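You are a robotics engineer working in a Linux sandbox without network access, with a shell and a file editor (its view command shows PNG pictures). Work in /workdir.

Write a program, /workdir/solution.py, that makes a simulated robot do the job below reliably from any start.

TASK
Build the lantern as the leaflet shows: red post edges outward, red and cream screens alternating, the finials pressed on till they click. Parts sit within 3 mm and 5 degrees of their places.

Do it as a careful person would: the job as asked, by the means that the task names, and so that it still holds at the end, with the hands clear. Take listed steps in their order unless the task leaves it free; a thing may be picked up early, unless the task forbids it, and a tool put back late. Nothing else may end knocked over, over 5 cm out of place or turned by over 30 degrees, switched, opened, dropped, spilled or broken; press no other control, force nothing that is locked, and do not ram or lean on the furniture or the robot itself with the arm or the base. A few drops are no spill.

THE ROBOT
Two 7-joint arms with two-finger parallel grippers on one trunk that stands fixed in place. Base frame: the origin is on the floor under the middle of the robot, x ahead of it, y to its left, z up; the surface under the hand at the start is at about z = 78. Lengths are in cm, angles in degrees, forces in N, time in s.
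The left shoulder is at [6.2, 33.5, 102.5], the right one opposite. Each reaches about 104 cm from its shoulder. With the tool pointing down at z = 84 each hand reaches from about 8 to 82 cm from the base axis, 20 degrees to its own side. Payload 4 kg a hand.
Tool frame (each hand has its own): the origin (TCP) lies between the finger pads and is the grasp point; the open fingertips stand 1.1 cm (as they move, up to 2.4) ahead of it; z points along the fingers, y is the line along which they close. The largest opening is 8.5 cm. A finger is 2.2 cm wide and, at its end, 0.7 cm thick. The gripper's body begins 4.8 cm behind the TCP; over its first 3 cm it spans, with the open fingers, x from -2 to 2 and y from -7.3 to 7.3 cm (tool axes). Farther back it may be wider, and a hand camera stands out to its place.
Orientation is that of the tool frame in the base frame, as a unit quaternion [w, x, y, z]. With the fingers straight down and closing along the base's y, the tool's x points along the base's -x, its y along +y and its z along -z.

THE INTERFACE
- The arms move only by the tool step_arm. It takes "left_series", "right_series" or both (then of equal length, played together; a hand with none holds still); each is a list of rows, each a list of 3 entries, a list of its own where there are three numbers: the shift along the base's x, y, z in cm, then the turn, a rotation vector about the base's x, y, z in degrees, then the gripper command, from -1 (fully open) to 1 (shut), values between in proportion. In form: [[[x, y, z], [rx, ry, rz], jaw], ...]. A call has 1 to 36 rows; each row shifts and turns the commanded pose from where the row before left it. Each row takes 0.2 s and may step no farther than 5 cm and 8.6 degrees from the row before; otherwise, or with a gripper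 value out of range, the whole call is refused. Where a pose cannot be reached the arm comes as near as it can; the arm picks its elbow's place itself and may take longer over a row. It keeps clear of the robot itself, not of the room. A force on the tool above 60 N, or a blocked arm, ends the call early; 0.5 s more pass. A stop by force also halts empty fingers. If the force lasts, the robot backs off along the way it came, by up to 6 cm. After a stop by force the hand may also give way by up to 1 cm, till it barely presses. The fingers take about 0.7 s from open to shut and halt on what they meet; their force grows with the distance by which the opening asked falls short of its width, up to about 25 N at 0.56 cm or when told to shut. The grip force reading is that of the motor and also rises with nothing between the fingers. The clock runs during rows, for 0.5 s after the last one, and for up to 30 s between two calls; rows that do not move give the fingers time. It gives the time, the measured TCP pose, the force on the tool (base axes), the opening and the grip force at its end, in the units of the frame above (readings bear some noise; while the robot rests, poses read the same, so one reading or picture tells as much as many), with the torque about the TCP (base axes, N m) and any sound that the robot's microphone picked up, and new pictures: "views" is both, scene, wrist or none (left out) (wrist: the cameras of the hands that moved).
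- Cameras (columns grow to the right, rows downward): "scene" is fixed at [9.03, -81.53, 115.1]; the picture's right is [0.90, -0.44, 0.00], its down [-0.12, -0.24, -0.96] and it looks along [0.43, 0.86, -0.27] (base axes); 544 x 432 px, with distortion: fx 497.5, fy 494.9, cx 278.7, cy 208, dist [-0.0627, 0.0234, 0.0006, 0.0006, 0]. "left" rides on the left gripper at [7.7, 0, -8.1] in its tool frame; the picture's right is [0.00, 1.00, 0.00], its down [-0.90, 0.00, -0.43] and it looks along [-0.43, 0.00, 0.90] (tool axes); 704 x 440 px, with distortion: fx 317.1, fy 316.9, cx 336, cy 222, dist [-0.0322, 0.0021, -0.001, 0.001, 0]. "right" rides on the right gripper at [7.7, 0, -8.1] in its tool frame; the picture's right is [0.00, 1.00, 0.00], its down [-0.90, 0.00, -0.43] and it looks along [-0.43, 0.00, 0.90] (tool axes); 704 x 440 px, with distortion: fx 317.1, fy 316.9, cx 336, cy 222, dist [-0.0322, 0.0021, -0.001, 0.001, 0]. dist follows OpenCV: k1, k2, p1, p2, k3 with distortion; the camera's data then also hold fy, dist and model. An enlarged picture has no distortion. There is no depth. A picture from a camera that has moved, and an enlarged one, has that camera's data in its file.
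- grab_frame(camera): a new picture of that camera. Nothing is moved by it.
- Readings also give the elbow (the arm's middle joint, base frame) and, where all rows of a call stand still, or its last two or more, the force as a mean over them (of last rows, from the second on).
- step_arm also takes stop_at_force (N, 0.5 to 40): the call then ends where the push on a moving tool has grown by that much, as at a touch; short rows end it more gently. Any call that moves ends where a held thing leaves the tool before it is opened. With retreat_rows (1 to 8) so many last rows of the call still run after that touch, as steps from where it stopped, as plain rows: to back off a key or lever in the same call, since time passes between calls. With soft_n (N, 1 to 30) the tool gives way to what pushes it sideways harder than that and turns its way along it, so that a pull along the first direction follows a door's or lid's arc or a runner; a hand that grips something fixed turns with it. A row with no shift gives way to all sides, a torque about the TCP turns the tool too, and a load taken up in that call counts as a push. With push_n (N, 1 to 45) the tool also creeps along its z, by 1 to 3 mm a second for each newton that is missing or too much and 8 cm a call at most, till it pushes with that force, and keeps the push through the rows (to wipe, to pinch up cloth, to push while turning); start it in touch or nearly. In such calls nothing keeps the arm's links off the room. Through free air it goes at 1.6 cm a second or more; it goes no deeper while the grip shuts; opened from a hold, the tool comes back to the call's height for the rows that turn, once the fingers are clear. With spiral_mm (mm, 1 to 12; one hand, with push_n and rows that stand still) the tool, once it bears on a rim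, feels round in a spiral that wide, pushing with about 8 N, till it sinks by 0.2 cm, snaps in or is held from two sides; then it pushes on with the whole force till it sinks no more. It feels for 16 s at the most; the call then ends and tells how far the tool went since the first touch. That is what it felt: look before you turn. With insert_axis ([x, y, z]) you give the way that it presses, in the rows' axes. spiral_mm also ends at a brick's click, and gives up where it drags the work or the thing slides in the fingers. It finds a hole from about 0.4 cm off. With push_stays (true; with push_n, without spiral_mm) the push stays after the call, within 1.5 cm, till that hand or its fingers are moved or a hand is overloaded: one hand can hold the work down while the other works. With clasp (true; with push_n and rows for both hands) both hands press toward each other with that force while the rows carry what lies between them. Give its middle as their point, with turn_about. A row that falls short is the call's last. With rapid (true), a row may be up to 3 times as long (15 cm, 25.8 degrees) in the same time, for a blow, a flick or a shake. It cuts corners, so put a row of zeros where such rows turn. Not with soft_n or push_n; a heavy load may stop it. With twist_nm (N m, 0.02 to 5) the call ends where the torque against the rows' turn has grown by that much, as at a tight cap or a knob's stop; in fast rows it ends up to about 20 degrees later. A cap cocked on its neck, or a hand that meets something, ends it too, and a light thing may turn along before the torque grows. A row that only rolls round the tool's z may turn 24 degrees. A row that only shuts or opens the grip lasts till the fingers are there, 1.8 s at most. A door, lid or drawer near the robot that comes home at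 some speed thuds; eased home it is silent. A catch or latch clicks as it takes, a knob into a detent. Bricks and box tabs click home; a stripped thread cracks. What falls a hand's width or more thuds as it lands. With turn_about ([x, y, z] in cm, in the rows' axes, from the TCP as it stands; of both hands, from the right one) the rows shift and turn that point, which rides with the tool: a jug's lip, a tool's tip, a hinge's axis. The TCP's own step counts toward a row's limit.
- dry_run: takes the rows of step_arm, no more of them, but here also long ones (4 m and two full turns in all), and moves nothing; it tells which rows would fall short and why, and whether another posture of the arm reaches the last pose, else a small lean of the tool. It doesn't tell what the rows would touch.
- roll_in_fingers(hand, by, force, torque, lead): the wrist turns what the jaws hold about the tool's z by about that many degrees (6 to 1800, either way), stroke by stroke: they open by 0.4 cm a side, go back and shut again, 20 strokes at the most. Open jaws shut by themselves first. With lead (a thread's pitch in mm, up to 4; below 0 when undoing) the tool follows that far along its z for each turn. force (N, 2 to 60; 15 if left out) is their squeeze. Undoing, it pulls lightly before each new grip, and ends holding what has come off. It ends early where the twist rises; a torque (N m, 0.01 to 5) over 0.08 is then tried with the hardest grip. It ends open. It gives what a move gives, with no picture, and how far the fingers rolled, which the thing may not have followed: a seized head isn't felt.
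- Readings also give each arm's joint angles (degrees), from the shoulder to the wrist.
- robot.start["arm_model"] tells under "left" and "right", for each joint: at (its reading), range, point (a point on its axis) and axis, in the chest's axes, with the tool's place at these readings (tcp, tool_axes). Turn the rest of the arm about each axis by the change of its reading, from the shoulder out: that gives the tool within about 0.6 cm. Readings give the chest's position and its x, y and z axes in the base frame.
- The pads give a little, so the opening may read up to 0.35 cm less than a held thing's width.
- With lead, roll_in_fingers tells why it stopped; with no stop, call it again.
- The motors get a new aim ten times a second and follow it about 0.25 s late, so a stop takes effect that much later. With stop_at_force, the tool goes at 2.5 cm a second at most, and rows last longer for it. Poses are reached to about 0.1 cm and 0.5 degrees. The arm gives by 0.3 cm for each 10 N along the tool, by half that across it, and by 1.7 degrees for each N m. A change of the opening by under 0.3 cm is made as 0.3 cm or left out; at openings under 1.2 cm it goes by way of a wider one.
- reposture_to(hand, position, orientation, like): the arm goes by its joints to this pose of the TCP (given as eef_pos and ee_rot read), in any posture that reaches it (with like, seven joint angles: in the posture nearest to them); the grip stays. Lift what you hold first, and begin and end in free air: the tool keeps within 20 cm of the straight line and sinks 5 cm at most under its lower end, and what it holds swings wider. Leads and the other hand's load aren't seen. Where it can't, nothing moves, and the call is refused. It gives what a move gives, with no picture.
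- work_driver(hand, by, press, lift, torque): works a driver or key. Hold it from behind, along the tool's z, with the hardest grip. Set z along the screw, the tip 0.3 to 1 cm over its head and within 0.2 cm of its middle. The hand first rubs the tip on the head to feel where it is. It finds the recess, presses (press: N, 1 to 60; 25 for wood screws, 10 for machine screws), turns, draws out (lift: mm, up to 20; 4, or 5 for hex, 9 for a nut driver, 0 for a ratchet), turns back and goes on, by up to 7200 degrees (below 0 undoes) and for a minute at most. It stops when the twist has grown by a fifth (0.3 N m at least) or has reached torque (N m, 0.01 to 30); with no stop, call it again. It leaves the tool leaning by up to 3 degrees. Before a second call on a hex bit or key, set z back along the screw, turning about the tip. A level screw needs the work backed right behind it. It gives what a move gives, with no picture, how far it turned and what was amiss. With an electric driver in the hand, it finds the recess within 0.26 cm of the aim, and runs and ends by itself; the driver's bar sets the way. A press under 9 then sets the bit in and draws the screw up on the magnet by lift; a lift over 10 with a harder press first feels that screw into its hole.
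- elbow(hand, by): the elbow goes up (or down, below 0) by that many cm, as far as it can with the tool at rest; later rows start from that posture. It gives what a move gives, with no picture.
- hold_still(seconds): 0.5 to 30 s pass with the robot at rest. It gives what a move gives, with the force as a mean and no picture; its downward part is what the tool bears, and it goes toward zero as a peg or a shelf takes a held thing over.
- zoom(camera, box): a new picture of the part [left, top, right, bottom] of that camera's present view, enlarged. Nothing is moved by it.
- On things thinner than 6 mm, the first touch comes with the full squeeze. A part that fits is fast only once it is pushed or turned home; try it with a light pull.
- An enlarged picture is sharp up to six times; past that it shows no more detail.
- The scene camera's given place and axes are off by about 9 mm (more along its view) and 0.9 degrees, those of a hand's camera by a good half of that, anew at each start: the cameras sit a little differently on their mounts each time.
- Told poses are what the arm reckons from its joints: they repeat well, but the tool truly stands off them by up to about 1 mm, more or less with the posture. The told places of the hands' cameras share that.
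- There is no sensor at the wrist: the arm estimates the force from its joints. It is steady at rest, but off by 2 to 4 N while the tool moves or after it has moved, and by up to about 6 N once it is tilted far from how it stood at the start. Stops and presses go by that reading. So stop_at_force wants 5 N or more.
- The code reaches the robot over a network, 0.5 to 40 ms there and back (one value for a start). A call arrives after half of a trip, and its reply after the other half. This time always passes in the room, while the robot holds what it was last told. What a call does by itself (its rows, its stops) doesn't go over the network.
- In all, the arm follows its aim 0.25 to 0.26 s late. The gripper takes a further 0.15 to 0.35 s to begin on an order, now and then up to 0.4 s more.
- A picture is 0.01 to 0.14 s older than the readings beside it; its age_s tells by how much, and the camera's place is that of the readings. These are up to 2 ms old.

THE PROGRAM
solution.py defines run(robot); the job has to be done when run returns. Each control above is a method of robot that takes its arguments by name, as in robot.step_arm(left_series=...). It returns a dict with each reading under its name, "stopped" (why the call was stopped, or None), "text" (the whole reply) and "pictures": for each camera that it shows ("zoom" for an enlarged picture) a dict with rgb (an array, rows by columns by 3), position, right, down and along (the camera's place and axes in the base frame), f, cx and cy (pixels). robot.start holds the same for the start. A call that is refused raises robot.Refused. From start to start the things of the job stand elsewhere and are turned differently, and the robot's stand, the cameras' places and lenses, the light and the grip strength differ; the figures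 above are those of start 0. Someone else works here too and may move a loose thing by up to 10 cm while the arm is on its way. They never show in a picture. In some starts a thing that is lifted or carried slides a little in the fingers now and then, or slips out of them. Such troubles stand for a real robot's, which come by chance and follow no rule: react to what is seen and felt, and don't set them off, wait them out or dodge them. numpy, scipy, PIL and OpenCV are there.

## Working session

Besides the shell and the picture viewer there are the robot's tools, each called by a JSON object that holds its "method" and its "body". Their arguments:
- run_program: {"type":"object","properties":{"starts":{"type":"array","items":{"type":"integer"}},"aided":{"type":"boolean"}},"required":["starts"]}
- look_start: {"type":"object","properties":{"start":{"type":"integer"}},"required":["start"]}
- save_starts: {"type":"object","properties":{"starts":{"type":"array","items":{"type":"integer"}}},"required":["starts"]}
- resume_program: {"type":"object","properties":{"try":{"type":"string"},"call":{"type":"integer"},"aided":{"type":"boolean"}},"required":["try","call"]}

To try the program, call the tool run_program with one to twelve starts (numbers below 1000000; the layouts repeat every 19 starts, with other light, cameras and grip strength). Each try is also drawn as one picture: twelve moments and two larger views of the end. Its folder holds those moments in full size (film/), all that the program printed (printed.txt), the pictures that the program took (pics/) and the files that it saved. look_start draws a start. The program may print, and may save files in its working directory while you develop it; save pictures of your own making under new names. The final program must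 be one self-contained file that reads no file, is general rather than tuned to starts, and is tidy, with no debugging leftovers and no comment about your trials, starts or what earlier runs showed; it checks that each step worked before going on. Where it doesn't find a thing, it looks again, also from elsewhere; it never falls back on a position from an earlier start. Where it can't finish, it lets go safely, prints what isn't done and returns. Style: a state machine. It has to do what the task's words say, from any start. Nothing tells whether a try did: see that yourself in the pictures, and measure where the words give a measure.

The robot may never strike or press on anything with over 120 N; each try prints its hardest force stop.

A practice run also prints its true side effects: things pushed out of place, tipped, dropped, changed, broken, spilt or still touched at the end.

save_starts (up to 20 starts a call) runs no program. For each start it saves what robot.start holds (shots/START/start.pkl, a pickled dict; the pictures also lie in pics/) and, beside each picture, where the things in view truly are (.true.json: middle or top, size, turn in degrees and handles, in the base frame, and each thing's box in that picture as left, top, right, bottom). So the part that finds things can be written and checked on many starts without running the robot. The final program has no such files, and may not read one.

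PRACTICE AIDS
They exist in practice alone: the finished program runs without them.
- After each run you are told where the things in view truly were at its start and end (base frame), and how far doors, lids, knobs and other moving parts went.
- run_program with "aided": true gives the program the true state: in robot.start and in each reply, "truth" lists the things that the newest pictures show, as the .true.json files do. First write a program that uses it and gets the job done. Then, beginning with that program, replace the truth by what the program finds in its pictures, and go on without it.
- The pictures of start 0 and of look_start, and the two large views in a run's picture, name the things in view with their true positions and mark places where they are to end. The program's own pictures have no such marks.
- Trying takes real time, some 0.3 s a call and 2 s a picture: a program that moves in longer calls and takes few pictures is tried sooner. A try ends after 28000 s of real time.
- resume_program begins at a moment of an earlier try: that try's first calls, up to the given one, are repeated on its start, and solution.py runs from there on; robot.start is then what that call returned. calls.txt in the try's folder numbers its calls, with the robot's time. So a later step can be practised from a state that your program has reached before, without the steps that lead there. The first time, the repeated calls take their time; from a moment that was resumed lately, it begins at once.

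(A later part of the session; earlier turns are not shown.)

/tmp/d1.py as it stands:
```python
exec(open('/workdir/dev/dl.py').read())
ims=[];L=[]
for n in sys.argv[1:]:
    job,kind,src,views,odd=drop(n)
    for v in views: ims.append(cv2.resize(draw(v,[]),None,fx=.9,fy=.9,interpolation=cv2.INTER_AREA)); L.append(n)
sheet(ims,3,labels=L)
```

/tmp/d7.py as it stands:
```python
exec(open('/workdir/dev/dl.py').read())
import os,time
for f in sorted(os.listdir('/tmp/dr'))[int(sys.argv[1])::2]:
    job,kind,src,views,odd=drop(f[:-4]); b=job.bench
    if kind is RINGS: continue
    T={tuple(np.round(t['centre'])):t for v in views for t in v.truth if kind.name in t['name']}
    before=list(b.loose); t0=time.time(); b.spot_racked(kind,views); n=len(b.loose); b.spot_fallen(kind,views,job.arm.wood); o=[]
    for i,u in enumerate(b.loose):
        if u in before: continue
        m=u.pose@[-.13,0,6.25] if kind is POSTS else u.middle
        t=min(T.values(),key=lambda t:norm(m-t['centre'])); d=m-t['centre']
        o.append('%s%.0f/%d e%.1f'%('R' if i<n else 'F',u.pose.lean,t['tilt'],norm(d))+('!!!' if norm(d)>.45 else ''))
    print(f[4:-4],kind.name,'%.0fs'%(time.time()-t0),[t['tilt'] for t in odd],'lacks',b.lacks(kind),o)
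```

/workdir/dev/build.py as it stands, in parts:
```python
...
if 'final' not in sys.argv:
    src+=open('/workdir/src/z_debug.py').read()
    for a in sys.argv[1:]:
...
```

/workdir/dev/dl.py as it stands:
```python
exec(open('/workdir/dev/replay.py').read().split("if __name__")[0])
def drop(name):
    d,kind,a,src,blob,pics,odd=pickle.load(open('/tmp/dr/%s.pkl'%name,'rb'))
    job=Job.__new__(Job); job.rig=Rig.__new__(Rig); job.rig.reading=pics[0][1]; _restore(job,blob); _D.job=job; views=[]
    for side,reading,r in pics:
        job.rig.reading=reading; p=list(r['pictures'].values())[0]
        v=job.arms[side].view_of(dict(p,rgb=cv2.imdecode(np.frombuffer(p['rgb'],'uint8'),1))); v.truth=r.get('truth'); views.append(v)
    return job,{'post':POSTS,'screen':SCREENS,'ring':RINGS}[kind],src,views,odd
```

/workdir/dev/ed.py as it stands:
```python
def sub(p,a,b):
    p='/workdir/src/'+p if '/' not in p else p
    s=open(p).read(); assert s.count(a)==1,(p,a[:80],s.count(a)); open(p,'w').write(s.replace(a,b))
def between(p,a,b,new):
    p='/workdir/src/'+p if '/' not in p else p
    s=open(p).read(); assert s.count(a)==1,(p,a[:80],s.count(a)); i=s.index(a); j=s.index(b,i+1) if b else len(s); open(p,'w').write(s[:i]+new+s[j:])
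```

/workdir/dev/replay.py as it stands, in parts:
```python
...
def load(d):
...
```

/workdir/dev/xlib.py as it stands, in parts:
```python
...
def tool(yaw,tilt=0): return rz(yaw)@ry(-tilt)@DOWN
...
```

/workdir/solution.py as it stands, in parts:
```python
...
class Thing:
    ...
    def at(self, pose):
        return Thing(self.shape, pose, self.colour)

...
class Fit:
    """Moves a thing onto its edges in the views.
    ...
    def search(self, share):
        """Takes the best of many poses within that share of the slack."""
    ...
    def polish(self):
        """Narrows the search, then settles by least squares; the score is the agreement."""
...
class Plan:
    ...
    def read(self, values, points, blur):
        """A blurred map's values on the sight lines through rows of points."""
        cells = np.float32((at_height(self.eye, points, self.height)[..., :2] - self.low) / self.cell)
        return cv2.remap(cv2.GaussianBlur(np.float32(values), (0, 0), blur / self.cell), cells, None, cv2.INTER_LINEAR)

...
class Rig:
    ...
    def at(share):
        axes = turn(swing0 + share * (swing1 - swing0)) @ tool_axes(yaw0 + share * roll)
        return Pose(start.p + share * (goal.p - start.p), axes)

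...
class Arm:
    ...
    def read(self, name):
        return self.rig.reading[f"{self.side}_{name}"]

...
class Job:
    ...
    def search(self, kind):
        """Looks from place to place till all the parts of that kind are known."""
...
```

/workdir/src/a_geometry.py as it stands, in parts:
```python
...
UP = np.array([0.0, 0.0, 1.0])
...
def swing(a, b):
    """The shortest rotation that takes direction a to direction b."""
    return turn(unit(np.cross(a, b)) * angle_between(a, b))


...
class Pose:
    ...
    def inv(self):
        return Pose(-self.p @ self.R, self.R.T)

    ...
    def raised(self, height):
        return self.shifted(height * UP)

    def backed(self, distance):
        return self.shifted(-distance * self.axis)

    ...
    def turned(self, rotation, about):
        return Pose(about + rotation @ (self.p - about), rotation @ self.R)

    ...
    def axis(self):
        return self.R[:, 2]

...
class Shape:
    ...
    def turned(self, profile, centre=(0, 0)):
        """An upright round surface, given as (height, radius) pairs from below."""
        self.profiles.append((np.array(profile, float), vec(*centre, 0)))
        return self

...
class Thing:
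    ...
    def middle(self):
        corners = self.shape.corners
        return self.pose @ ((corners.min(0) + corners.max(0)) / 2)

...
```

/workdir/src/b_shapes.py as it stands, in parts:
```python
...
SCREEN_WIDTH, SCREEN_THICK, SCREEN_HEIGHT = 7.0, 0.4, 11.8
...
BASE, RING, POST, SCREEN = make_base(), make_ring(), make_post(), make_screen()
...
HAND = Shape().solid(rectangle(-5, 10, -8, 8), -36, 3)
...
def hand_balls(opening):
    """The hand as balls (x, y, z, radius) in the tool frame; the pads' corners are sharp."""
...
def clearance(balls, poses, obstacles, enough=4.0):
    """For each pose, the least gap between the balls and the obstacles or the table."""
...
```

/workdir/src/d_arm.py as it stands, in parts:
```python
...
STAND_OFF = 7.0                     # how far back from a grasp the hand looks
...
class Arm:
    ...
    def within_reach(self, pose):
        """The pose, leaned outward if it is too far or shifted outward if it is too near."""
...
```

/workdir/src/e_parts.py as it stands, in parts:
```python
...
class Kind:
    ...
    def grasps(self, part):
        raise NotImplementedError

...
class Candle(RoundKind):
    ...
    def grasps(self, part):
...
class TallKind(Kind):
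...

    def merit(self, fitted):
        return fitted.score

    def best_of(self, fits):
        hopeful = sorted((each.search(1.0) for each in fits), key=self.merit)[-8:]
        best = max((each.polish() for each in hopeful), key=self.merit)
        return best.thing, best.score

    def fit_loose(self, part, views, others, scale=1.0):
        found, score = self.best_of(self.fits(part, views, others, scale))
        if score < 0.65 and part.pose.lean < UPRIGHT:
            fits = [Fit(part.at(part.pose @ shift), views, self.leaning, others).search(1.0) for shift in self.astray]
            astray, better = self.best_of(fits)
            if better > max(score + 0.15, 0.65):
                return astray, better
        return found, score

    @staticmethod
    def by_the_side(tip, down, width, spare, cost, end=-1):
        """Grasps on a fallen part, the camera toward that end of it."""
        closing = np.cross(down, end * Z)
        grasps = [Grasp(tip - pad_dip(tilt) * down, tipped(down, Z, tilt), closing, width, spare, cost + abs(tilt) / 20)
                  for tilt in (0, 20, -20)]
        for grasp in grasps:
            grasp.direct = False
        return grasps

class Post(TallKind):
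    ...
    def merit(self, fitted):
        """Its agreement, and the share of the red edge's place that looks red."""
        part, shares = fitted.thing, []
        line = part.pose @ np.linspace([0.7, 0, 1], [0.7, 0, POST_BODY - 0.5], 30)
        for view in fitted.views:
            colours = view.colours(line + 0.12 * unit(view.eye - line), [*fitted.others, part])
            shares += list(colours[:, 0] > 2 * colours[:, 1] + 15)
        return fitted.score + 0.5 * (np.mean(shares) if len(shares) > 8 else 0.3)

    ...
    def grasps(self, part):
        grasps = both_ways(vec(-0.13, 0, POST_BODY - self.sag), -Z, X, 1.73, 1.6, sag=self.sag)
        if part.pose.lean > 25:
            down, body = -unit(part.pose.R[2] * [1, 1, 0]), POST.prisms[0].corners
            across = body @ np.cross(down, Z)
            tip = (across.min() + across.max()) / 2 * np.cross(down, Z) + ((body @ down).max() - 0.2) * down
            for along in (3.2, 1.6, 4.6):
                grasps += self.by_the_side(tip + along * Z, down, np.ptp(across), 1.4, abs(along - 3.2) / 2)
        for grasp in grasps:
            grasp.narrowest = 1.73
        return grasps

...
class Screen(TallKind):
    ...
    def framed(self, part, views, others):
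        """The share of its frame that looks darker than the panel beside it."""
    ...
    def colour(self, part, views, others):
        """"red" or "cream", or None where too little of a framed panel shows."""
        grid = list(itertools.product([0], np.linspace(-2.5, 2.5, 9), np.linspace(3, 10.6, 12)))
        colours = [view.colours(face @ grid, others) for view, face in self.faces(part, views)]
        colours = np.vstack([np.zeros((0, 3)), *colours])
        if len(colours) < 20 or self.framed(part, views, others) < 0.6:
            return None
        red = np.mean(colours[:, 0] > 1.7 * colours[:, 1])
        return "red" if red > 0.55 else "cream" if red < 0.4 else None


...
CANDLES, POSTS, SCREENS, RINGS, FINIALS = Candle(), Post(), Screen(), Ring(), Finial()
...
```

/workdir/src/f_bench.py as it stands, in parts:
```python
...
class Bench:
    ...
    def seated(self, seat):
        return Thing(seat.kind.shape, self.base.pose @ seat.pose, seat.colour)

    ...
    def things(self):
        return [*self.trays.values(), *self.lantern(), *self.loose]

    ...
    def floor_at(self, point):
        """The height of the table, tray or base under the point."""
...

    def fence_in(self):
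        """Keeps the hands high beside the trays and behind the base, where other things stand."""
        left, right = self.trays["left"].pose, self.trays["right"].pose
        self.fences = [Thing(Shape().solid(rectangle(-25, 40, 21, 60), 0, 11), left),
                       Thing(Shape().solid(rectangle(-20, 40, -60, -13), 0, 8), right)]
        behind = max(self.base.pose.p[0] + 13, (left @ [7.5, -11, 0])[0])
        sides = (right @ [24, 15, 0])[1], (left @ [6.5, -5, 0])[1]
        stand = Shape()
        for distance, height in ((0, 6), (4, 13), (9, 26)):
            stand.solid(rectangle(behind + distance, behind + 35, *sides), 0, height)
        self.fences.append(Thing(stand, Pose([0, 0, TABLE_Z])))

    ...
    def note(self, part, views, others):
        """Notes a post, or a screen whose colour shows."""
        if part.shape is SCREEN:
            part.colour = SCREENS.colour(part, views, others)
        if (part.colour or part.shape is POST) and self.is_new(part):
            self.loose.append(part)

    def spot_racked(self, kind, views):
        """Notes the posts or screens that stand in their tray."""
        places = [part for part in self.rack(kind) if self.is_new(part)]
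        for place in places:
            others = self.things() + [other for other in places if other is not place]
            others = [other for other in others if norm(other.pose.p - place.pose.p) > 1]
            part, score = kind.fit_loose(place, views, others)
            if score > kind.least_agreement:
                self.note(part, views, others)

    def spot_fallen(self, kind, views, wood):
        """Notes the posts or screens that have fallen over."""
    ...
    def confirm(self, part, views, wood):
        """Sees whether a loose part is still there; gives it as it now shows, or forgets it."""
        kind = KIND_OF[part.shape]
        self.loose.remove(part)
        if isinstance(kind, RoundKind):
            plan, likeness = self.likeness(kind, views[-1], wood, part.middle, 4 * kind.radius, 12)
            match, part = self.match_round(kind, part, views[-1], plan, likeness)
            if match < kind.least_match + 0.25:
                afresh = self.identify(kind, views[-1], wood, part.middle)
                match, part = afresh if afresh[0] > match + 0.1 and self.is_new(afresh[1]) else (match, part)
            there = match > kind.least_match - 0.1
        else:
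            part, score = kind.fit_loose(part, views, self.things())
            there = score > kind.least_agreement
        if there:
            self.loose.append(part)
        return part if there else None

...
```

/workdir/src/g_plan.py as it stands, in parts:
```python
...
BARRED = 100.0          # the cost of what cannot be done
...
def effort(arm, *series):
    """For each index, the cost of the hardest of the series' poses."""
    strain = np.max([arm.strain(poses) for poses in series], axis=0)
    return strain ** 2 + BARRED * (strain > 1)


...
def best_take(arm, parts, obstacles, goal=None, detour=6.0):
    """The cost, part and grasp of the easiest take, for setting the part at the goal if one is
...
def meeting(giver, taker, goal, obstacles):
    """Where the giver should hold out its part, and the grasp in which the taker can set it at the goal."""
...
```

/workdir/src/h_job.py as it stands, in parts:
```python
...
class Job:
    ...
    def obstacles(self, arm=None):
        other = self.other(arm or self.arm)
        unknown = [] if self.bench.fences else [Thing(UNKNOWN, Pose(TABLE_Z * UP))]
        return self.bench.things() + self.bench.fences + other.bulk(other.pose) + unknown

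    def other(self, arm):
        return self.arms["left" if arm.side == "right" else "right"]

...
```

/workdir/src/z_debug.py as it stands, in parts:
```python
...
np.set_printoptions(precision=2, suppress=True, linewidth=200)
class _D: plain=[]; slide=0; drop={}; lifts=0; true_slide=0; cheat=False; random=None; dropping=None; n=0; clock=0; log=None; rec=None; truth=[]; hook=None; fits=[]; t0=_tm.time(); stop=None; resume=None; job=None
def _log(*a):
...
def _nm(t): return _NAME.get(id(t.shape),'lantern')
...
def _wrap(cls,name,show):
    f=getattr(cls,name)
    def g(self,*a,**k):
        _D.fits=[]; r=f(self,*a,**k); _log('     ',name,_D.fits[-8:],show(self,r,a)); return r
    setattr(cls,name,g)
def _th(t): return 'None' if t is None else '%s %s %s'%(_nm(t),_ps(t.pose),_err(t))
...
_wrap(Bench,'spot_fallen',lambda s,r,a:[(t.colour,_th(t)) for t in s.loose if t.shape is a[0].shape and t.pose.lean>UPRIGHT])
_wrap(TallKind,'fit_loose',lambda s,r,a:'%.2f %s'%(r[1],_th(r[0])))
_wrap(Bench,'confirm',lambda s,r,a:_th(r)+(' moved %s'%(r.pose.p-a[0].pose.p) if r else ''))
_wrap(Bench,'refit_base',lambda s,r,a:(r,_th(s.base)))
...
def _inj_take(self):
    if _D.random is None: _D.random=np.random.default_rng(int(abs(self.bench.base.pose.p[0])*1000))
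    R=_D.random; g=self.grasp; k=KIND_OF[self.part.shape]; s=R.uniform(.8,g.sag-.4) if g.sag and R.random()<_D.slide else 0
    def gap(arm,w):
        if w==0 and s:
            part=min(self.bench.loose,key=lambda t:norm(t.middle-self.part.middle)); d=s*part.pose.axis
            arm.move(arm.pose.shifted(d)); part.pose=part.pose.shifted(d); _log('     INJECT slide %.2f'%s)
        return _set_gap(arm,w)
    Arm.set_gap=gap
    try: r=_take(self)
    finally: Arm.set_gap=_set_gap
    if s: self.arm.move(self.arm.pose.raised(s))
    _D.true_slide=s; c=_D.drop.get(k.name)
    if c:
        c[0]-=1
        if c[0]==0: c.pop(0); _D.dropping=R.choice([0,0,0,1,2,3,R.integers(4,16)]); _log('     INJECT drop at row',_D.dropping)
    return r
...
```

```bash
cd /workdir; cat > /tmp/e1.py <<'EOF'
exec(open('/workdir/dev/ed.py').read())
between('e_parts.py','''    def merit(self, fitted):
        return fitted.score

''','''    @staticmethod
    def by_the_side''','''    def merit(self, fitted):
        """A fit's agreement, and half as much for colours that are as they should be."""
        raise NotImplementedError

    def best_of(self, fits):
        hopeful = sorted((each.search(1.0) for each in fits), key=self.merit)[-8:]
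        return max((each.polish() for each in hopeful), key=self.merit)

    def fit_loose(self, part, views, others, scale=1.0):
        best = self.best_of(self.fits(part, views, others, scale))
        return best.thing, best.score

    def fit_racked(self, place, views, others):
        """The part at that place of the rack, upright or as it may have fallen back into it."""
        best = self.best_of(self.fits(place, views, others, 1.0))
        if self.merit(best) < 1:
            fits = [Fit(place.at(place.pose @ shift), views, self.leaning, others).search(1.0) for shift in self.astray]
            astray = self.best_of(fits)
            best = astray if astray.score > 0.65 and self.merit(astray) > self.merit(best) + 0.15 else best
        return best.thing, best.score

''')
sub('e_parts.py','''        """Its agreement, and the share of the red edge's place that looks red."""
''','')
sub('e_parts.py','self.framed(part, views, others) < 0.6','self.framed(part, views, others) < 0.45')
sub('f_bench.py','''            part, score = kind.fit_loose(place, views, others)
            if score > kind.least_agreement:''','''            part, score = kind.fit_racked(place, views, others)
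            if score > kind.least_agreement:''')
sub('z_debug.py',"""_wrap(TallKind,'fit_loose',lambda s,r,a:'%.2f %s'%(r[1],_th(r[0])))""","""_wrap(TallKind,'fit_loose',lambda s,r,a:'%.2f %s'%(r[1],_th(r[0])))
_wrap(TallKind,'fit_racked',lambda s,r,a:'%.2f %s'%(r[1],_th(r[0])))""")
EOF
python3 /tmp/e1.py && python3 dev/build.py
(OMP_NUM_THREADS=1 python3 /tmp/d7.py 0 > /tmp/o0 2>&1 & OMP_NUM_THREADS=1 python3 /tmp/d7.py 1 > /tmp/o1 2>&1; wait); cat /tmp/o0 /tmp/o1 | sort -k2,2 -k1,1; tail -32 runs/018_start1/solution.py
```

```text
2886 lines
start12_58 post 9s [95] lacks 0 ['F96/95 e0.4']
start12_77 post 15s [95] lacks 0 ['R0/0 e0.1', 'F95/95 e0.2']
start12_97 post 10s [95, 108] lacks 1 ['R0/0 e0.2', 'F95/95 e0.2']
start14_58 post 15s [0] lacks 1 []
start14_77 post 16s [0] lacks 1 ['R0/0 e0.1']
start14_97 post 16s [0, 11] lacks 1 ['R0/0 e0.1', 'R11/11 e0.1']
start16_58 post 15s [0] lacks 1 []
start16_77 post 16s [0, 90] lacks 2 []
start16_97 post 18s [0, 90] lacks 0 ['R0/0 e0.1', 'R0/0 e2.2!!!', 'F4/0 e0.5!!!']
start18_56 post 13s [90] lacks 0 ['F89/90 e0.2']
start18_75 post 14s [9, 90, 90] lacks 0 ['F91/90 e0.1', 'F92/90 e0.3']
start18_94 post 17s [90, 90] lacks 1 ['R0/0 e0.1', 'F91/90 e0.1']
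start1_58 post 1s [] lacks 0 ['R0/0 e0.1']
start1_77 post 1s [] lacks 0 ['R0/0 e0.1', 'R0/0 e0.2']
start1_96 post 2s [] lacks 0 ['R0/0 e0.1', 'R0/0 e0.2', 'R0/0 e0.1']
start2_58 post 0s [] lacks 0 ['R0/0 e0.1']
start2_77 post 1s [] lacks 0 ['R0/0 e0.1', 'R0/0 e0.1']
start2_96 post 3s [] lacks 0 ['R0/0 e0.2', 'R0/0 e0.2', 'R0/0 e0.2']
start4_58 post 0s [] lacks 0 ['R0/0 e0.1']
start4_78 post 1s [] lacks 0 ['R0/0 e0.1', 'R0/0 e0.1']
start4_97 post 3s [] lacks 0 ['R0/0 e0.1', 'R0/0 e0.1', 'R0/0 e0.1']
start5_58 post 1s [] lacks 0 ['R0/0 e0.1']
start5_78 post 2s [] lacks 0 ['R0/0 e0.1', 'R0/0 e0.1']
start5_97 post 3s [] lacks 0 ['R0/0 e0.1', 'R0/0 e0.1', 'R0/0 e0.1']
start7_58 post 1s [] lacks 0 ['R0/0 e0.1']
start7_77 post 18s [95] lacks 0 ['R0/0 e0.1', 'F96/95 e0.4']
start7_97 post 18s [95] lacks 0 ['R0/0 e0.1', 'R0/0 e0.2', 'F95/95 e0.4']
start9_56 post 14s [7, 90, 11, 10] lacks 1 []
start9_76 post 15s [7, 90, 11, 10] lacks 1 ['R0/0 e0.2']
start9_96 post 16s [7, 90, 11, 10] lacks 0 ['R0/0 e0.1', 'R0/0 e0.2', 'F90/90 e0.3']
start12_118 screen 1s [] lacks 0 ['R2/2 e0.1']
start12_137 screen 6s [90] lacks 0 ['R2/2 e0.0', 'F90/90 e0.1']
start12_156 screen 9s [93, 90] lacks 0 ['R2/2 e0.1', 'F90/90 e0.1', 'F88/93 e0.1']
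start14_118 screen 0s [3] lacks 0 ['R2/3 e0.1']
start14_138 screen 0s [3] lacks 0 ['R2/2 e0.0', 'R2/3 e0.1']
start14_158 screen 1s [3] lacks 0 ['R2/2 e0.2', 'R2/2 e0.1', 'R2/3 e0.2']
start16_118 screen 6s [95] lacks 0 ['F85/95 e0.2']
start16_137 screen 5s [95] lacks 1 ['R2/2 e0.0']
start16_156 screen 7s [95, 100] lacks 1 ['R2/2 e0.1', 'F80/100 e0.1']
start18_115 screen 0s [] lacks 0 ['R0/0 e0.1']
start18_134 screen 4s [90] lacks 0 ['R0/0 e0.2', 'F90/90 e0.3']
start18_154 screen 7s [90, 90] lacks 1 ['R1/0 e0.2', 'F90/90 e0.2']
start1_117 screen 0s [] lacks 0 ['R0/0 e0.2']
start1_136 screen 2s [] lacks 1 ['R0/0 e0.2']
start1_155 screen 1s [] lacks 0 ['R0/0 e0.1', 'R0/0 e0.1', 'R0/0 e0.2']
start2_117 screen 0s [] lacks 0 ['R2/2 e0.1']
start2_136 screen 3s [3] lacks 0 ['R2/2 e0.1', 'F3/3 e0.1']
start2_156 screen 8s [14, 3] lacks 0 ['R2/2 e0.1', 'F14/14 e0.1', 'F3/3 e0.1']
start4_118 screen 2s [] lacks 1 []
start4_137 screen 1s [] lacks 0 ['R0/0 e0.1', 'R0/0 e0.1']
start4_156 screen 2s [] lacks 0 ['R1/0 e0.2', 'R0/0 e0.1', 'R0/0 e0.1']
start5_118 screen 0s [3] lacks 0 ['R2/3 e0.0']
start5_138 screen 5s [75, 3] lacks 0 ['R2/3 e0.0', 'F80/75 e0.7!!!']
start5_158 screen 4s [75, 3, 94] lacks 0 ['R2/3 e0.1', 'F85/94 e0.2', 'F74/75 e0.3']
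start7_118 screen 0s [] lacks 0 ['R0/0 e0.1']
start7_137 screen 5s [90] lacks 0 ['R0/0 e0.0', 'F90/90 e0.2']
start7_156 screen 7s [90] lacks 0 ['R0/0 e0.0', 'R0/0 e0.1', 'F90/90 e0.2']
start9_117 screen 1s [12] lacks 0 ['R12/12 e0.7!!!']
start9_136 screen 7s [12, 95] lacks 0 ['R9/12 e0.4', 'F86/95 e0.2']
        job=Job.__new__(Job); job.rig=Rig(robot); _D.n,reading,blob=_pk.loads(_b64.b64decode(_D.resume)); _pk.dump(('resume',_D.n,(reading,blob)),_D.rec)
        if 'left_eef_pos' not in job.rig.reading: job.rig.reading=reading
        st=_restore(job,blob); first=Job.survey
        def once(self): Job.survey=first; return st
        Job.survey=once
    else: job=Job(robot)
    _D.job=job; job.run()
def _next(self):
    """drop one part after another and look at it"""
    b=self.bench; R=_D.random=_D.random or np.random.default_rng(int(abs(b.base.pose.p[0])*1000))
    for kind in (POSTS,POSTS,POSTS,SCREENS,SCREENS,SCREENS,RINGS):
        arm=self.use(kind.hand); parts=[p for p in b.loose if p.shape is kind.shape]; R.shuffle(parts)
        self.seat=[s for s in b.seats if s.kind is kind][R.integers(1 if kind is RINGS else 3)]
        for p in parts:
            _,self.part,self.grasp=best_take(arm,[p],[t for t in self.obstacles() if t.shape is not HAND],b.seated(self.seat).pose)
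            if self.part: break
        else: continue
        _D.drop={kind.name:[1]}; src=self.part.middle
        try: self.take(); self.carry()
        except Setback as e: _log('got',e)
        if arm.load: _log('NOT DROPPED'); arm.let_go(5); continue
        if not arm.dropped: continue
        arm.dropped=None; _D.dropping=None
        bb=_io.BytesIO(); _P(bb).dump(('NEXT',self.__dict__)); _pk.dump(('state',_D.n,bb.getvalue()),_D.rec)
        _log('DROPPED',kind.name,_D.n,src)
        point=np.r_[src[:2]+0.15*(b.base.pose.p-src)[:2],TABLE_Z+2]; out=azimuth(point-arm.shoulder)+180
        for off in (-120,0,120):
            try: self.look_at(point,36,tilts=(0,-10,-20),yaws=[out+off-20,out+off,out+off+20])
            except Setback as e: _log('got',e)
        _log('LOOKED',_D.n)
    return State.DONE
Job.next=_next
```

```bash
cd /workdir; cat > /tmp/d9.py <<'EOF'
exec(open('/workdir/dev/dl.py').read())
import os,time
for f in sorted(os.listdir('/tmp/dr'))[int(sys.argv[1])::2]:
    job,kind,src,views,odd=drop(f[:-4]); b=job.bench
    if kind is RINGS or not any((t['tilt'] or 0)>6 for t in odd): continue
    b.spot_racked(kind,views); b.spot_fallen(kind,views,job.arm.wood)
    seat=job.seat; goal=b.seated(seat).pose
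    for part in [p for p in b.loose if p.shape is kind.shape and p.pose.lean>6]:
        o=[]; t0=time.time()
        for side in ('left','right'):
            arm=job.arms[side]; obstacles=[t for t in job.obstacles(arm) if t.shape is not HAND]
            c,p,g=best_take(arm,[part],obstacles,goal)
            if p is None: o.append(side+' none'); continue
            s='%s c%.1f w%.1f %s'%(side,c,g.width,'direct' if g.direct else '')
            if not g.direct:
                arm.load=part.at(g.tool.inv()); arm.grasp=g; arm.width=g.width
                if kind is SCREENS and arm.load.pose.axis@arm.lens>0: arm.load=arm.load.at(arm.load.pose@kind.upended)
                pose,g2=meeting(arm,job.other(arm),goal,b.things()+b.fences)
                s+=' meet %s'%(pose and (pose.p,pose.axis,(pose@arm.load.pose).axis),)
                arm.load=None
            o.append(s)
        print(f[4:-4],kind.name,part.middle,'ln%.0f'%part.pose.lean,'%.0fs'%(time.time()-t0),o)
EOF
(OMP_NUM_THREADS=1 python3 /tmp/d9.py 0 > /tmp/o0 2>&1 & OMP_NUM_THREADS=1 python3 /tmp/d9.py 1 > /tmp/o1 2>&1; wait); cat /tmp/o0 /tmp/o1 | sed 's/array//g' | sort -k2,2 -k1,1
```

```text
start12_58 post [40.02 20.83 80.54] ln96 1s ['left c10.3 w2.4  meet (([ 36., -14.,  98.]), ([-0.35, -0.61, -0.71]), ([-0.21, -0.37,  0.91]))', 'right c7.8 w2.4  meet (([ 36., -14.,  98.]), ([ 0.  ,  0.71, -0.71]), ([0.  , 0.42, 0.91]))']
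start12_77 post [39.95 20.84 80.38] ln95 1s ['left c10.3 w2.4  meet (([ 36., -14.,  98.]), ([-0.35, -0.61, -0.71]), ([-0.21, -0.37,  0.91]))', 'right c7.8 w2.4  meet (([ 36., -14.,  98.]), ([-0.43,  0.75, -0.5 ]), ([-0.09,  0.15,  0.98]))']
start12_97 post [40.05 20.82 80.24] ln95 1s ['left c10.3 w2.4  meet (([ 36., -14.,  98.]), ([-0.35, -0.61, -0.71]), ([-0.21, -0.37,  0.91]))', 'right c7.8 w2.4  meet (([ 36., -14.,  98.]), ([ 0.  ,  0.71, -0.71]), ([0.  , 0.42, 0.91]))']
start14_97 post [54.26 31.09 86.73] ln11 0s ['left none', 'right none']
start18_56 post [60.97 25.82 78.71] ln89 0s ['left none', 'right none']
start18_75 post [52.45 27.27 81.36] ln91 0s ['left none', 'right none']
start18_75 post [60.95 25.8  78.63] ln92 0s ['left none', 'right none']
start18_94 post [52.42 27.29 81.43] ln91 0s ['left none', 'right none']
start7_77 post [41.08 23.75 80.78] ln96 1s ['left c9.6 w1.8  meet (([ 36., -14.,  98.]), ([-0.43, -0.75, -0.5 ]), ([-0.25, -0.43,  0.87]))', 'right c6.7 w1.8  meet (([ 36., -14.,  98.]), ([ 0.  ,  0.5 , -0.87]), ([0.  , 0.87, 0.5 ]))']
start7_97 post [41.08 23.69 80.79] ln95 1s ['left c9.4 w1.8  meet (([ 36., -14.,  98.]), ([-0.43, -0.75, -0.5 ]), ([-0.25, -0.43,  0.87]))', 'right c6.4 w1.8  meet (([ 36., -14.,  98.]), ([ 0.  ,  0.5 , -0.87]), ([0.  , 0.87, 0.5 ]))']
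start9_96 post [50.88 14.44 81.65] ln90 1s ['left c11.0 w1.8  meet (([ 36., -14.,  98.]), ([-0.35, -0.61, -0.71]), ([-0.21, -0.37,  0.91]))', 'right c8.0 w1.8  meet (([36.,  0., 98.]), ([ 0.  ,  0.5 , -0.87]), ([0.  , 0.64, 0.77]))']
start12_137 screen [ 44.41 -19.89  81.3 ] ln90 1s ['left c6.7 w7.0  meet (([ 36., -14.,  98.]), ([-0.43, -0.75, -0.5 ]), ([-0.25, -0.43,  0.87]))', 'right c9.9 w7.0  meet (([ 36., -14.,  98.]), ([ 0.  ,  0.5 , -0.87]), ([0.  , 0.87, 0.5 ]))']
start12_156 screen [ 44.41 -19.88  81.27] ln90 1s ['left c6.7 w7.0  meet (([ 36., -14.,  98.]), ([-0.43, -0.75, -0.5 ]), ([-0.25, -0.43,  0.87]))', 'right c6.9 w7.0  meet (([ 36., -14.,  98.]), ([ 0.  ,  0.5 , -0.87]), ([-0.  ,  0.87,  0.5 ]))']
start12_156 screen [30.19 -9.98 78.91] ln88 0s ['left c7.7 w7.0  meet (([ 36., -14.,  98.]), ([-0.43, -0.75, -0.5 ]), ([-0.25, -0.43,  0.87]))', 'right none']
start16_118 screen [ 51.9  -45.12  82.02] ln85 0s ['left none', 'right c8.6 w0.4  meet (([ 36., -14.,  98.]), ([ 0.  ,  0.5 , -0.87]), ([0.  , 0.87, 0.5 ]))']
start16_156 screen [60.29 -2.61 80.18] ln80 0s ['left none', 'right none']
start18_134 screen [35.49 -6.33 80.81] ln90 0s ['left none', 'right none']
start18_154 screen [ 66.13 -10.44  78.27] ln90 0s ['left none', 'right none']
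start2_156 screen [ 57.53 -31.64  85.96] ln14 0s ['left none', 'right c3.7 w0.4 direct']
start5_138 screen [40.72 -9.88 80.36] ln80 1s ['left c7.6 w7.0  meet (([ 36., -14.,  98.]), ([-0.43, -0.75, -0.5 ]), ([-0.25, -0.43,  0.87]))', 'right c8.3 w7.0  meet (([ 36., -14.,  98.]), ([ 0.  ,  0.71, -0.71]), ([-0.  ,  0.91,  0.42]))']
start5_158 screen [ 40.9  -10.42  80.78] ln74 1s ['left c7.3 w7.0  meet (([ 36., -14.,  98.]), ([-0.43, -0.75, -0.5 ]), ([-0.25, -0.43,  0.87]))', 'right c8.2 w7.0  meet (([ 36., -14.,  98.]), ([ 0.  ,  0.71, -0.71]), ([-0.  ,  0.42,  0.91]))']
start5_158 screen [ 59.8  -10.36  81.92] ln85 1s ['left c9.2 w0.4  meet (([ 36., -14.,  98.]), ([-0.43, -0.75, -0.5 ]), ([-0.25, -0.43,  0.87]))', 'right c8.4 w0.4  meet (([ 36., -14.,  98.]), ([ 0.  ,  0.5 , -0.87]), ([0.  , 0.87, 0.5 ]))']
start7_137 screen [65.73 -3.66 78.25] ln90 0s ['left none', 'right none']
start7_156 screen [65.67 -3.66 78.22] ln90 0s ['left none', 'right none']
start9_117 screen [ 57.45 -21.98  85.18] ln12 0s ['left none', 'right none']
start9_136 screen [ 55.82 -42.56  81.92] ln86 0s ['left none', 'right c7.4 w0.4  meet (([ 36., -14.,  98.]), ([ 0.  ,  0.5 , -0.87]), ([0.  , 0.87, 0.5 ]))']
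start9_136 screen [ 57.46 -22.09  85.5 ] ln9 0s ['left none', 'right c3.6 w0.4 direct']
```

```bash
cd /workdir; cat > /tmp/d10.py <<'EOF'
exec(open('/workdir/dev/dl.py').read())
for n in sys.argv[1:]:
    job,kind,src,views,odd=drop('018_start'+n); b=job.bench
    b.spot_racked(kind,views); b.spot_fallen(kind,views,job.arm.wood)
    seat=job.seat; goal=b.seated(seat).pose
    for part in [p for p in b.loose if p.shape is kind.shape and p.pose.lean>6]:
        print(n,part.middle,'ln%.0f'%part.pose.lean,'axis',part.pose.axis,'base',b.base.pose.p)
        for side in ('left','right'):
            arm=job.arms[side]; obstacles=[t for t in job.obstacles(arm) if t.shape is not HAND and t is not part]; o=[]
            for g in kind.grasps(part):
                pick=part.pose@g.tool; way=[pick]+[arm.within_reach(pick.backed(k)) for k in (1.2,kind.gate,STAND_OFF)]
                e=effort(arm,[pick],way[-1:])[0]
                if e>=BARRED: o.append('far'); continue
                closing=np.vstack([hand_balls(g.gap),hand_balls(g.width)])
                gs=[(min(clearance(closing,[pick],[t])[0],clearance(hand_balls(g.gap),way,[t]).min()),'fence' if t in b.fences else _nm(t)) for t in obstacles]+[(clearance(closing,[pick],[])[0]-1e-6,'table'),(clearance(hand_balls(g.gap),way,[part]).min(),'self')]
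                o.append('%.2f%s'%min(gs))
            print('   ',side,' '.join(o))
EOF
(OMP_NUM_THREADS=1 python3 /tmp/d10.py 14_97 18_75 16_156 > /tmp/o0 2>&1 & OMP_NUM_THREADS=1 python3 /tmp/d10.py 18_134 18_154 7_137 9_117 > /tmp/o1 2>&1; wait); cat /tmp/o0 /tmp/o1; rm -f /tmp/a.png; python3 /tmp/d1.py 018_start18_75 018_start18_154 018_start7_137
```

```text
14_97 [54.26 31.09 86.73] ln11 axis [-0.1  -0.16  0.98] base [48.53 -1.84 80.7 ]
    left -0.70POST -0.70POST
    right far far
18_75 [52.45 27.27 81.36] ln91 axis [ 0.33  0.95 -0.01] base [39.54 -1.13 80.7 ]
    left far far -2.12POST -2.37POST -0.71POST -2.30POST -3.36POST -1.55POST -1.76POST -2.11POST -1.65POST
    right far far far -2.37POST far far -3.36POST far far -2.11POST far
18_75 [60.95 25.8  78.63] ln92 axis [-0.01 -1.   -0.04] base [39.54 -1.13 80.7 ]
    left far far -0.31POST_TRAY -0.31POST_TRAY -0.56fence -0.28POST_TRAY -0.27POST_TRAY -0.29POST_TRAY -0.34POST_TRAY -0.33POST_TRAY -1.80fence
    right -7.10BASE -7.28BASE far far far far far far far far far
16_156 [60.29 -2.61 80.18] ln80 axis [-0.84 -0.51  0.17] base [48.1 -2.  80.7]
    left -3.32BASE -3.32BASE far far far far -2.99fence far far -3.48fence far far -1.37fence far far -0.35fence far far far far
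    right far far far far -7.01fence far -2.99fence -7.61fence far -3.48fence -2.18fence far -1.37fence -1.62fence far -0.35fence -6.95fence -7.65fence -1.70fence -1.18fence
18_134 [35.49 -6.33 80.81] ln90 axis [ 0.66 -0.75  0.  ] base [39.54 -1.13 80.7 ]
    left far far far far -0.84BASE far -0.84BASE -0.84BASE far -0.84BASE -0.83BASE far -0.83BASE -0.83BASE far -0.83BASE -0.06BASE -0.06BASE -0.05BASE -0.05BASE
    right -4.80SCREEN -4.80SCREEN -4.78SCREEN -4.78SCREEN -0.84BASE -0.84BASE -0.84BASE -0.84BASE -0.84BASE -0.84BASE -0.83BASE -0.83BASE -0.83BASE -0.83BASE -0.83BASE -0.83BASE -0.06BASE -0.06BASE -0.05BASE -0.05BASE
18_154 [ 66.13 -10.44  78.27] ln90 axis [-0.28 -0.96 -0.  ] base [39.54 -1.13 80.7 ]
    left far far far far far -7.71fence far far -7.71fence far far -5.79fence far far -5.55fence far far far far far
    right -6.79BASE -6.79BASE -6.79BASE -6.79BASE -5.33fence far -3.61fence -6.83fence far -4.58fence -3.78fence -5.79fence -0.66table -2.24fence -5.55fence -0.66table -5.33fence -6.41fence -3.62fence -2.24fence
7_137 [65.73 -3.66 78.25] ln90 axis [-0.4  -0.92 -0.  ] base [50.95 -0.1  80.7 ]
    left far far far far -5.76fence -6.82fence -4.86fence -6.40fence -7.23fence -5.50fence -3.82fence -5.16fence far -3.18fence -4.58fence far -5.76fence -6.33fence -3.82fence -3.18fence
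    right -6.81BASE -6.81BASE -6.82BASE -6.82BASE -5.76fence far -4.86fence -6.40fence far -5.50fence -3.82fence far -3.08fence -3.18fence -4.58fence -3.08fence -5.76fence -6.33fence -3.82fence -3.18fence
9_117 [ 57.45 -21.98  85.18] ln12 axis [ 0.2  -0.01  0.98] base [51.02 -2.09 80.7 ]
    left far far far far
    right -1.18SCREEN -1.18SCREEN -0.14SCREEN -0.14SCREEN
```

View /tmp/a.png

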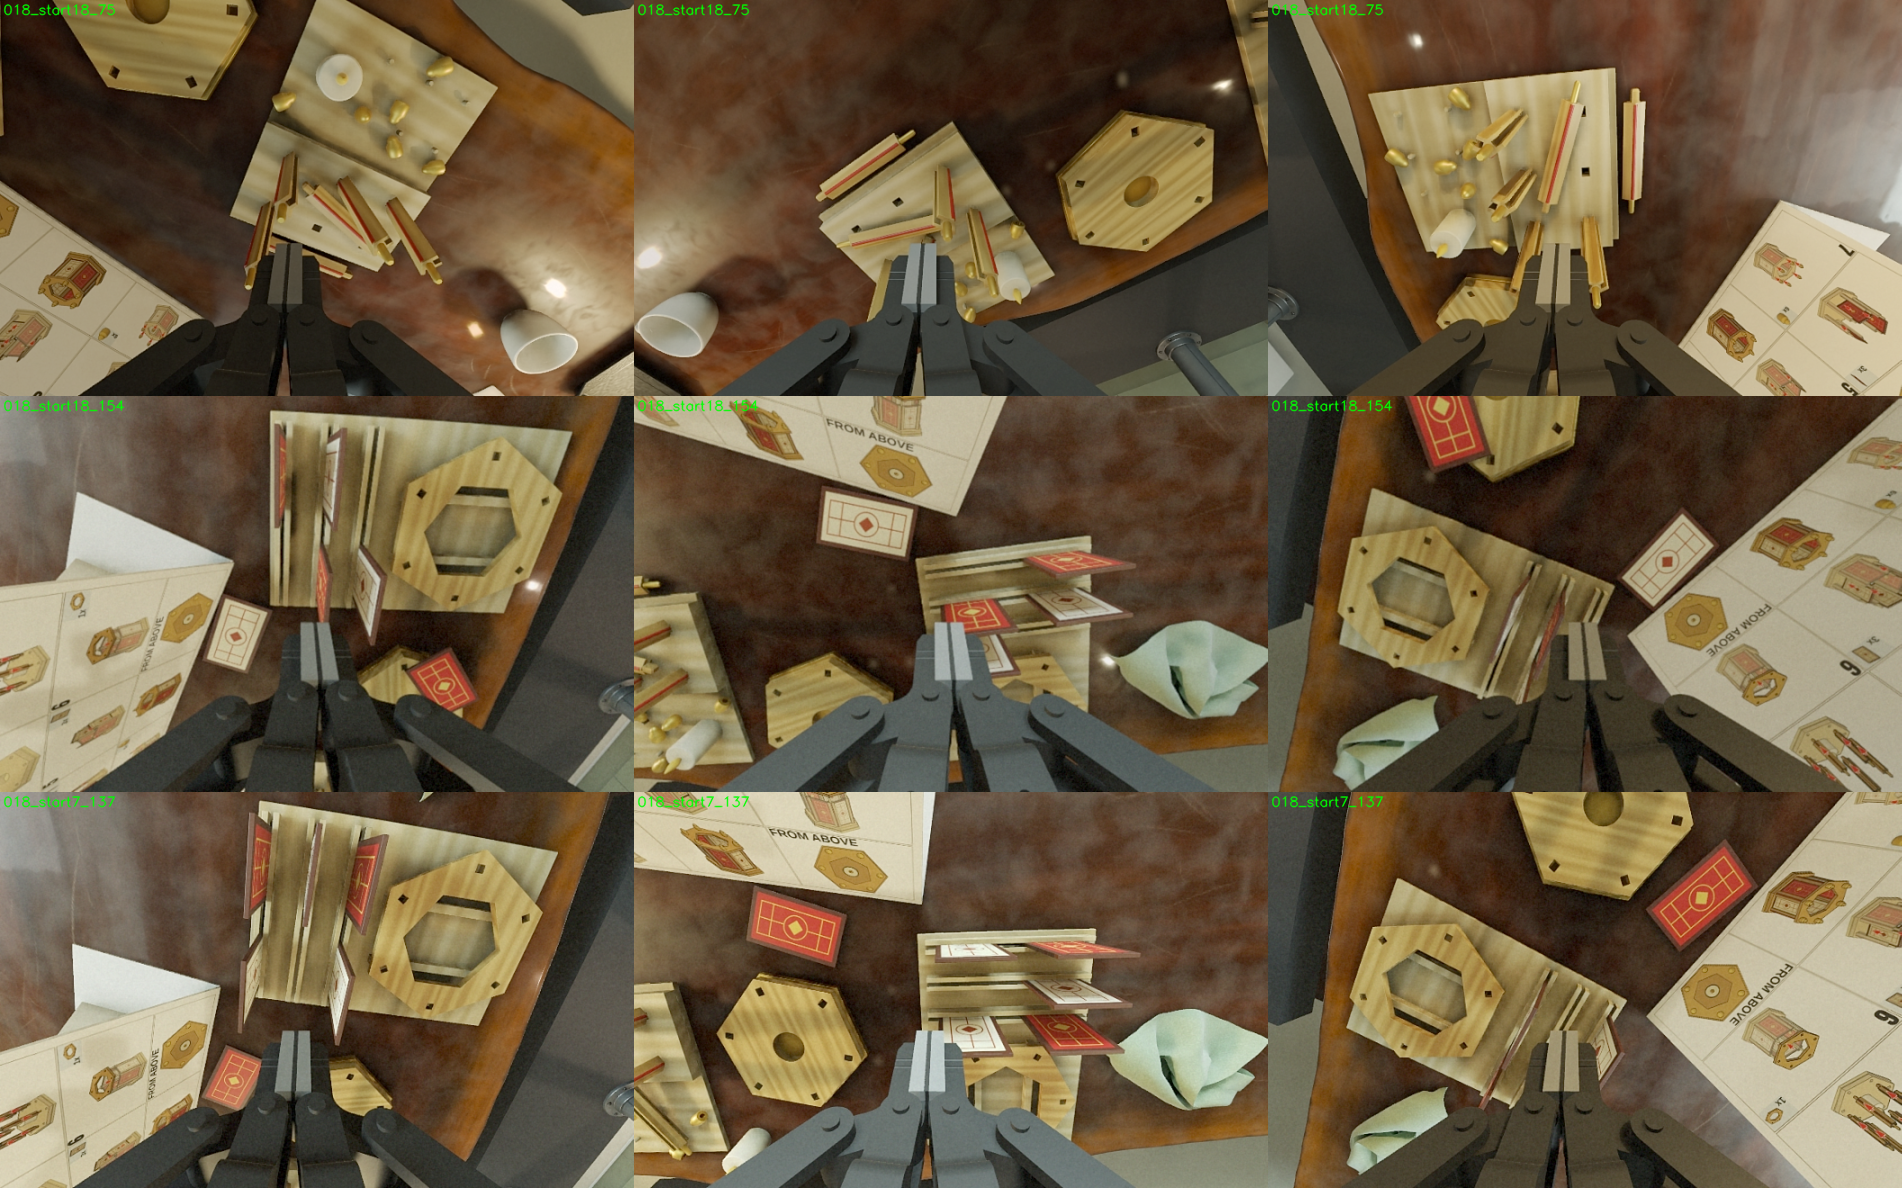

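```bash
cd /workdir; cat > /tmp/e1.py <<'EOF'
exec(open('/workdir/dev/ed.py').read())
sub('e_parts.py','''            for along in (3.2, 1.6, 4.6):
                grasps += self.by_the_side(tip + along * Z, down, np.ptp(across), 1.4, abs(along - 3.2) / 2)
''','''            for along, (spare, cost) in itertools.product((3.2, 1.6, 4.6), ((1.4, 0), (0.6, 3))):
                grasps += self.by_the_side(tip + along * Z, down, np.ptp(across), spare, cost + abs(along - 3.2) / 2)
''')
sub('f_bench.py','''    def fence_in(self):''','''    def settled(self, part):
        """The part; a screen that seems to lie flat on the table, a tray or the base is laid exactly so."""
        face = part.pose.R[:, 0] * np.sign(part.pose.R[2, 0])
        rise = self.floor_at(part.middle) + SCREEN_THICK / 2 - part.middle[2]
        flat = part.shape is SCREEN and face[2] > math.cos(math.radians(4)) and abs(rise) < 0.4
        return part.at(part.pose.turned(swing(face, UP), part.middle).raised(rise)) if flat else part

    def fence_in(self):''')
sub('f_bench.py','''            self.loose.append(part)

    def spot_racked''','''            self.loose.append(self.settled(part))

    def spot_racked''')
sub('f_bench.py','''            there = score > kind.least_agreement
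''','''            part, there = self.settled(part), score > kind.least_agreement
''')
sub('z_debug.py',"R.choice([0,0,0,1,2,3,R.integers(4,16)])","R.integers(*_D.rows)")
sub('z_debug.py',"class _D: plain=[];","class _D: rows=(0,4); plain=[];")
EOF
python3 /tmp/e1.py && python3 dev/build.py 'set=_D.drop={"post":[2],"screen":[2]}; _D.rows=(4,13)' 'stop=st is State.NEXT and sum(s.filled for s in j.bench.seats)>=10'; OMP_NUM_THREADS=1 python3 /tmp/d10.py 18_134 18_75; grep -n "def angle_to" -A4 src/a_geometry.py
```

```text
2895 lines
18_134 [35.49 -6.33 80.9 ] ln90 axis [ 0.66 -0.75  0.  ] base [39.54 -1.13 80.7 ]
    left far far far far -0.70BASE far -0.70BASE -0.70BASE far -0.70BASE -0.70BASE far -0.70BASE -0.70BASE far -0.70BASE 0.08BASE 0.08BASE 0.08BASE 0.08BASE
    right -4.80SCREEN -4.80SCREEN -4.78SCREEN -4.78SCREEN -0.70BASE -0.70BASE -0.70BASE -0.70BASE -0.70BASE -0.70BASE -0.70BASE -0.70BASE -0.70BASE -0.70BASE -0.70BASE -0.70BASE 0.08BASE 0.08BASE 0.08BASE 0.08BASE
18_75 [52.45 27.27 81.36] ln91 axis [ 0.33  0.95 -0.01] base [39.54 -1.13 80.7 ]
    left far far -2.12POST -2.37POST -0.71POST -2.12POST -2.37POST -0.62POST -2.30POST -3.36POST -1.55POST -2.30POST -3.36POST -1.66POST -1.76POST -2.11POST -1.65POST -1.76POST -2.11POST -1.53POST
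    right far far far -2.37POST far far -2.37POST far far -3.36POST far far -3.36POST far far -2.11POST far far -2.11POST far
18_75 [60.95 25.8  78.63] ln92 axis [-0.01 -1.   -0.04] base [39.54 -1.13 80.7 ]
    left far far -0.31POST_TRAY -0.31POST_TRAY -0.56fence -0.08table 0.01table -0.56fence -0.28POST_TRAY -0.27POST_TRAY -0.29POST_TRAY -0.01table 0.08table -0.01table -0.34POST_TRAY -0.33POST_TRAY -1.80fence -0.14table -0.05table -1.80fence
    right -7.10BASE -7.28BASE far far far far far far far far far far far far far far far far far far
118:    def angle_to(self, other):
119-        return float(norm(rotvec_of(self.R.T @ other.R)))
120-
121-    @property
122-    def yaw(self):
```

```bash
cd /workdir; python3 - <<'EOF'
exec(open('/workdir/dev/ed.py').read())
sub('e_parts.py','((body @ down).max() - 0.2) * down','((body @ down).max() - 0.4) * down')
EOF
python3 dev/build.py 'set=_D.drop={"post":[2],"screen":[2]}; _D.rows=(4,13)' 'stop=st is State.NEXT and sum(s.filled for s in j.bench.seats)>=10'
```

```text
2895 lines
```

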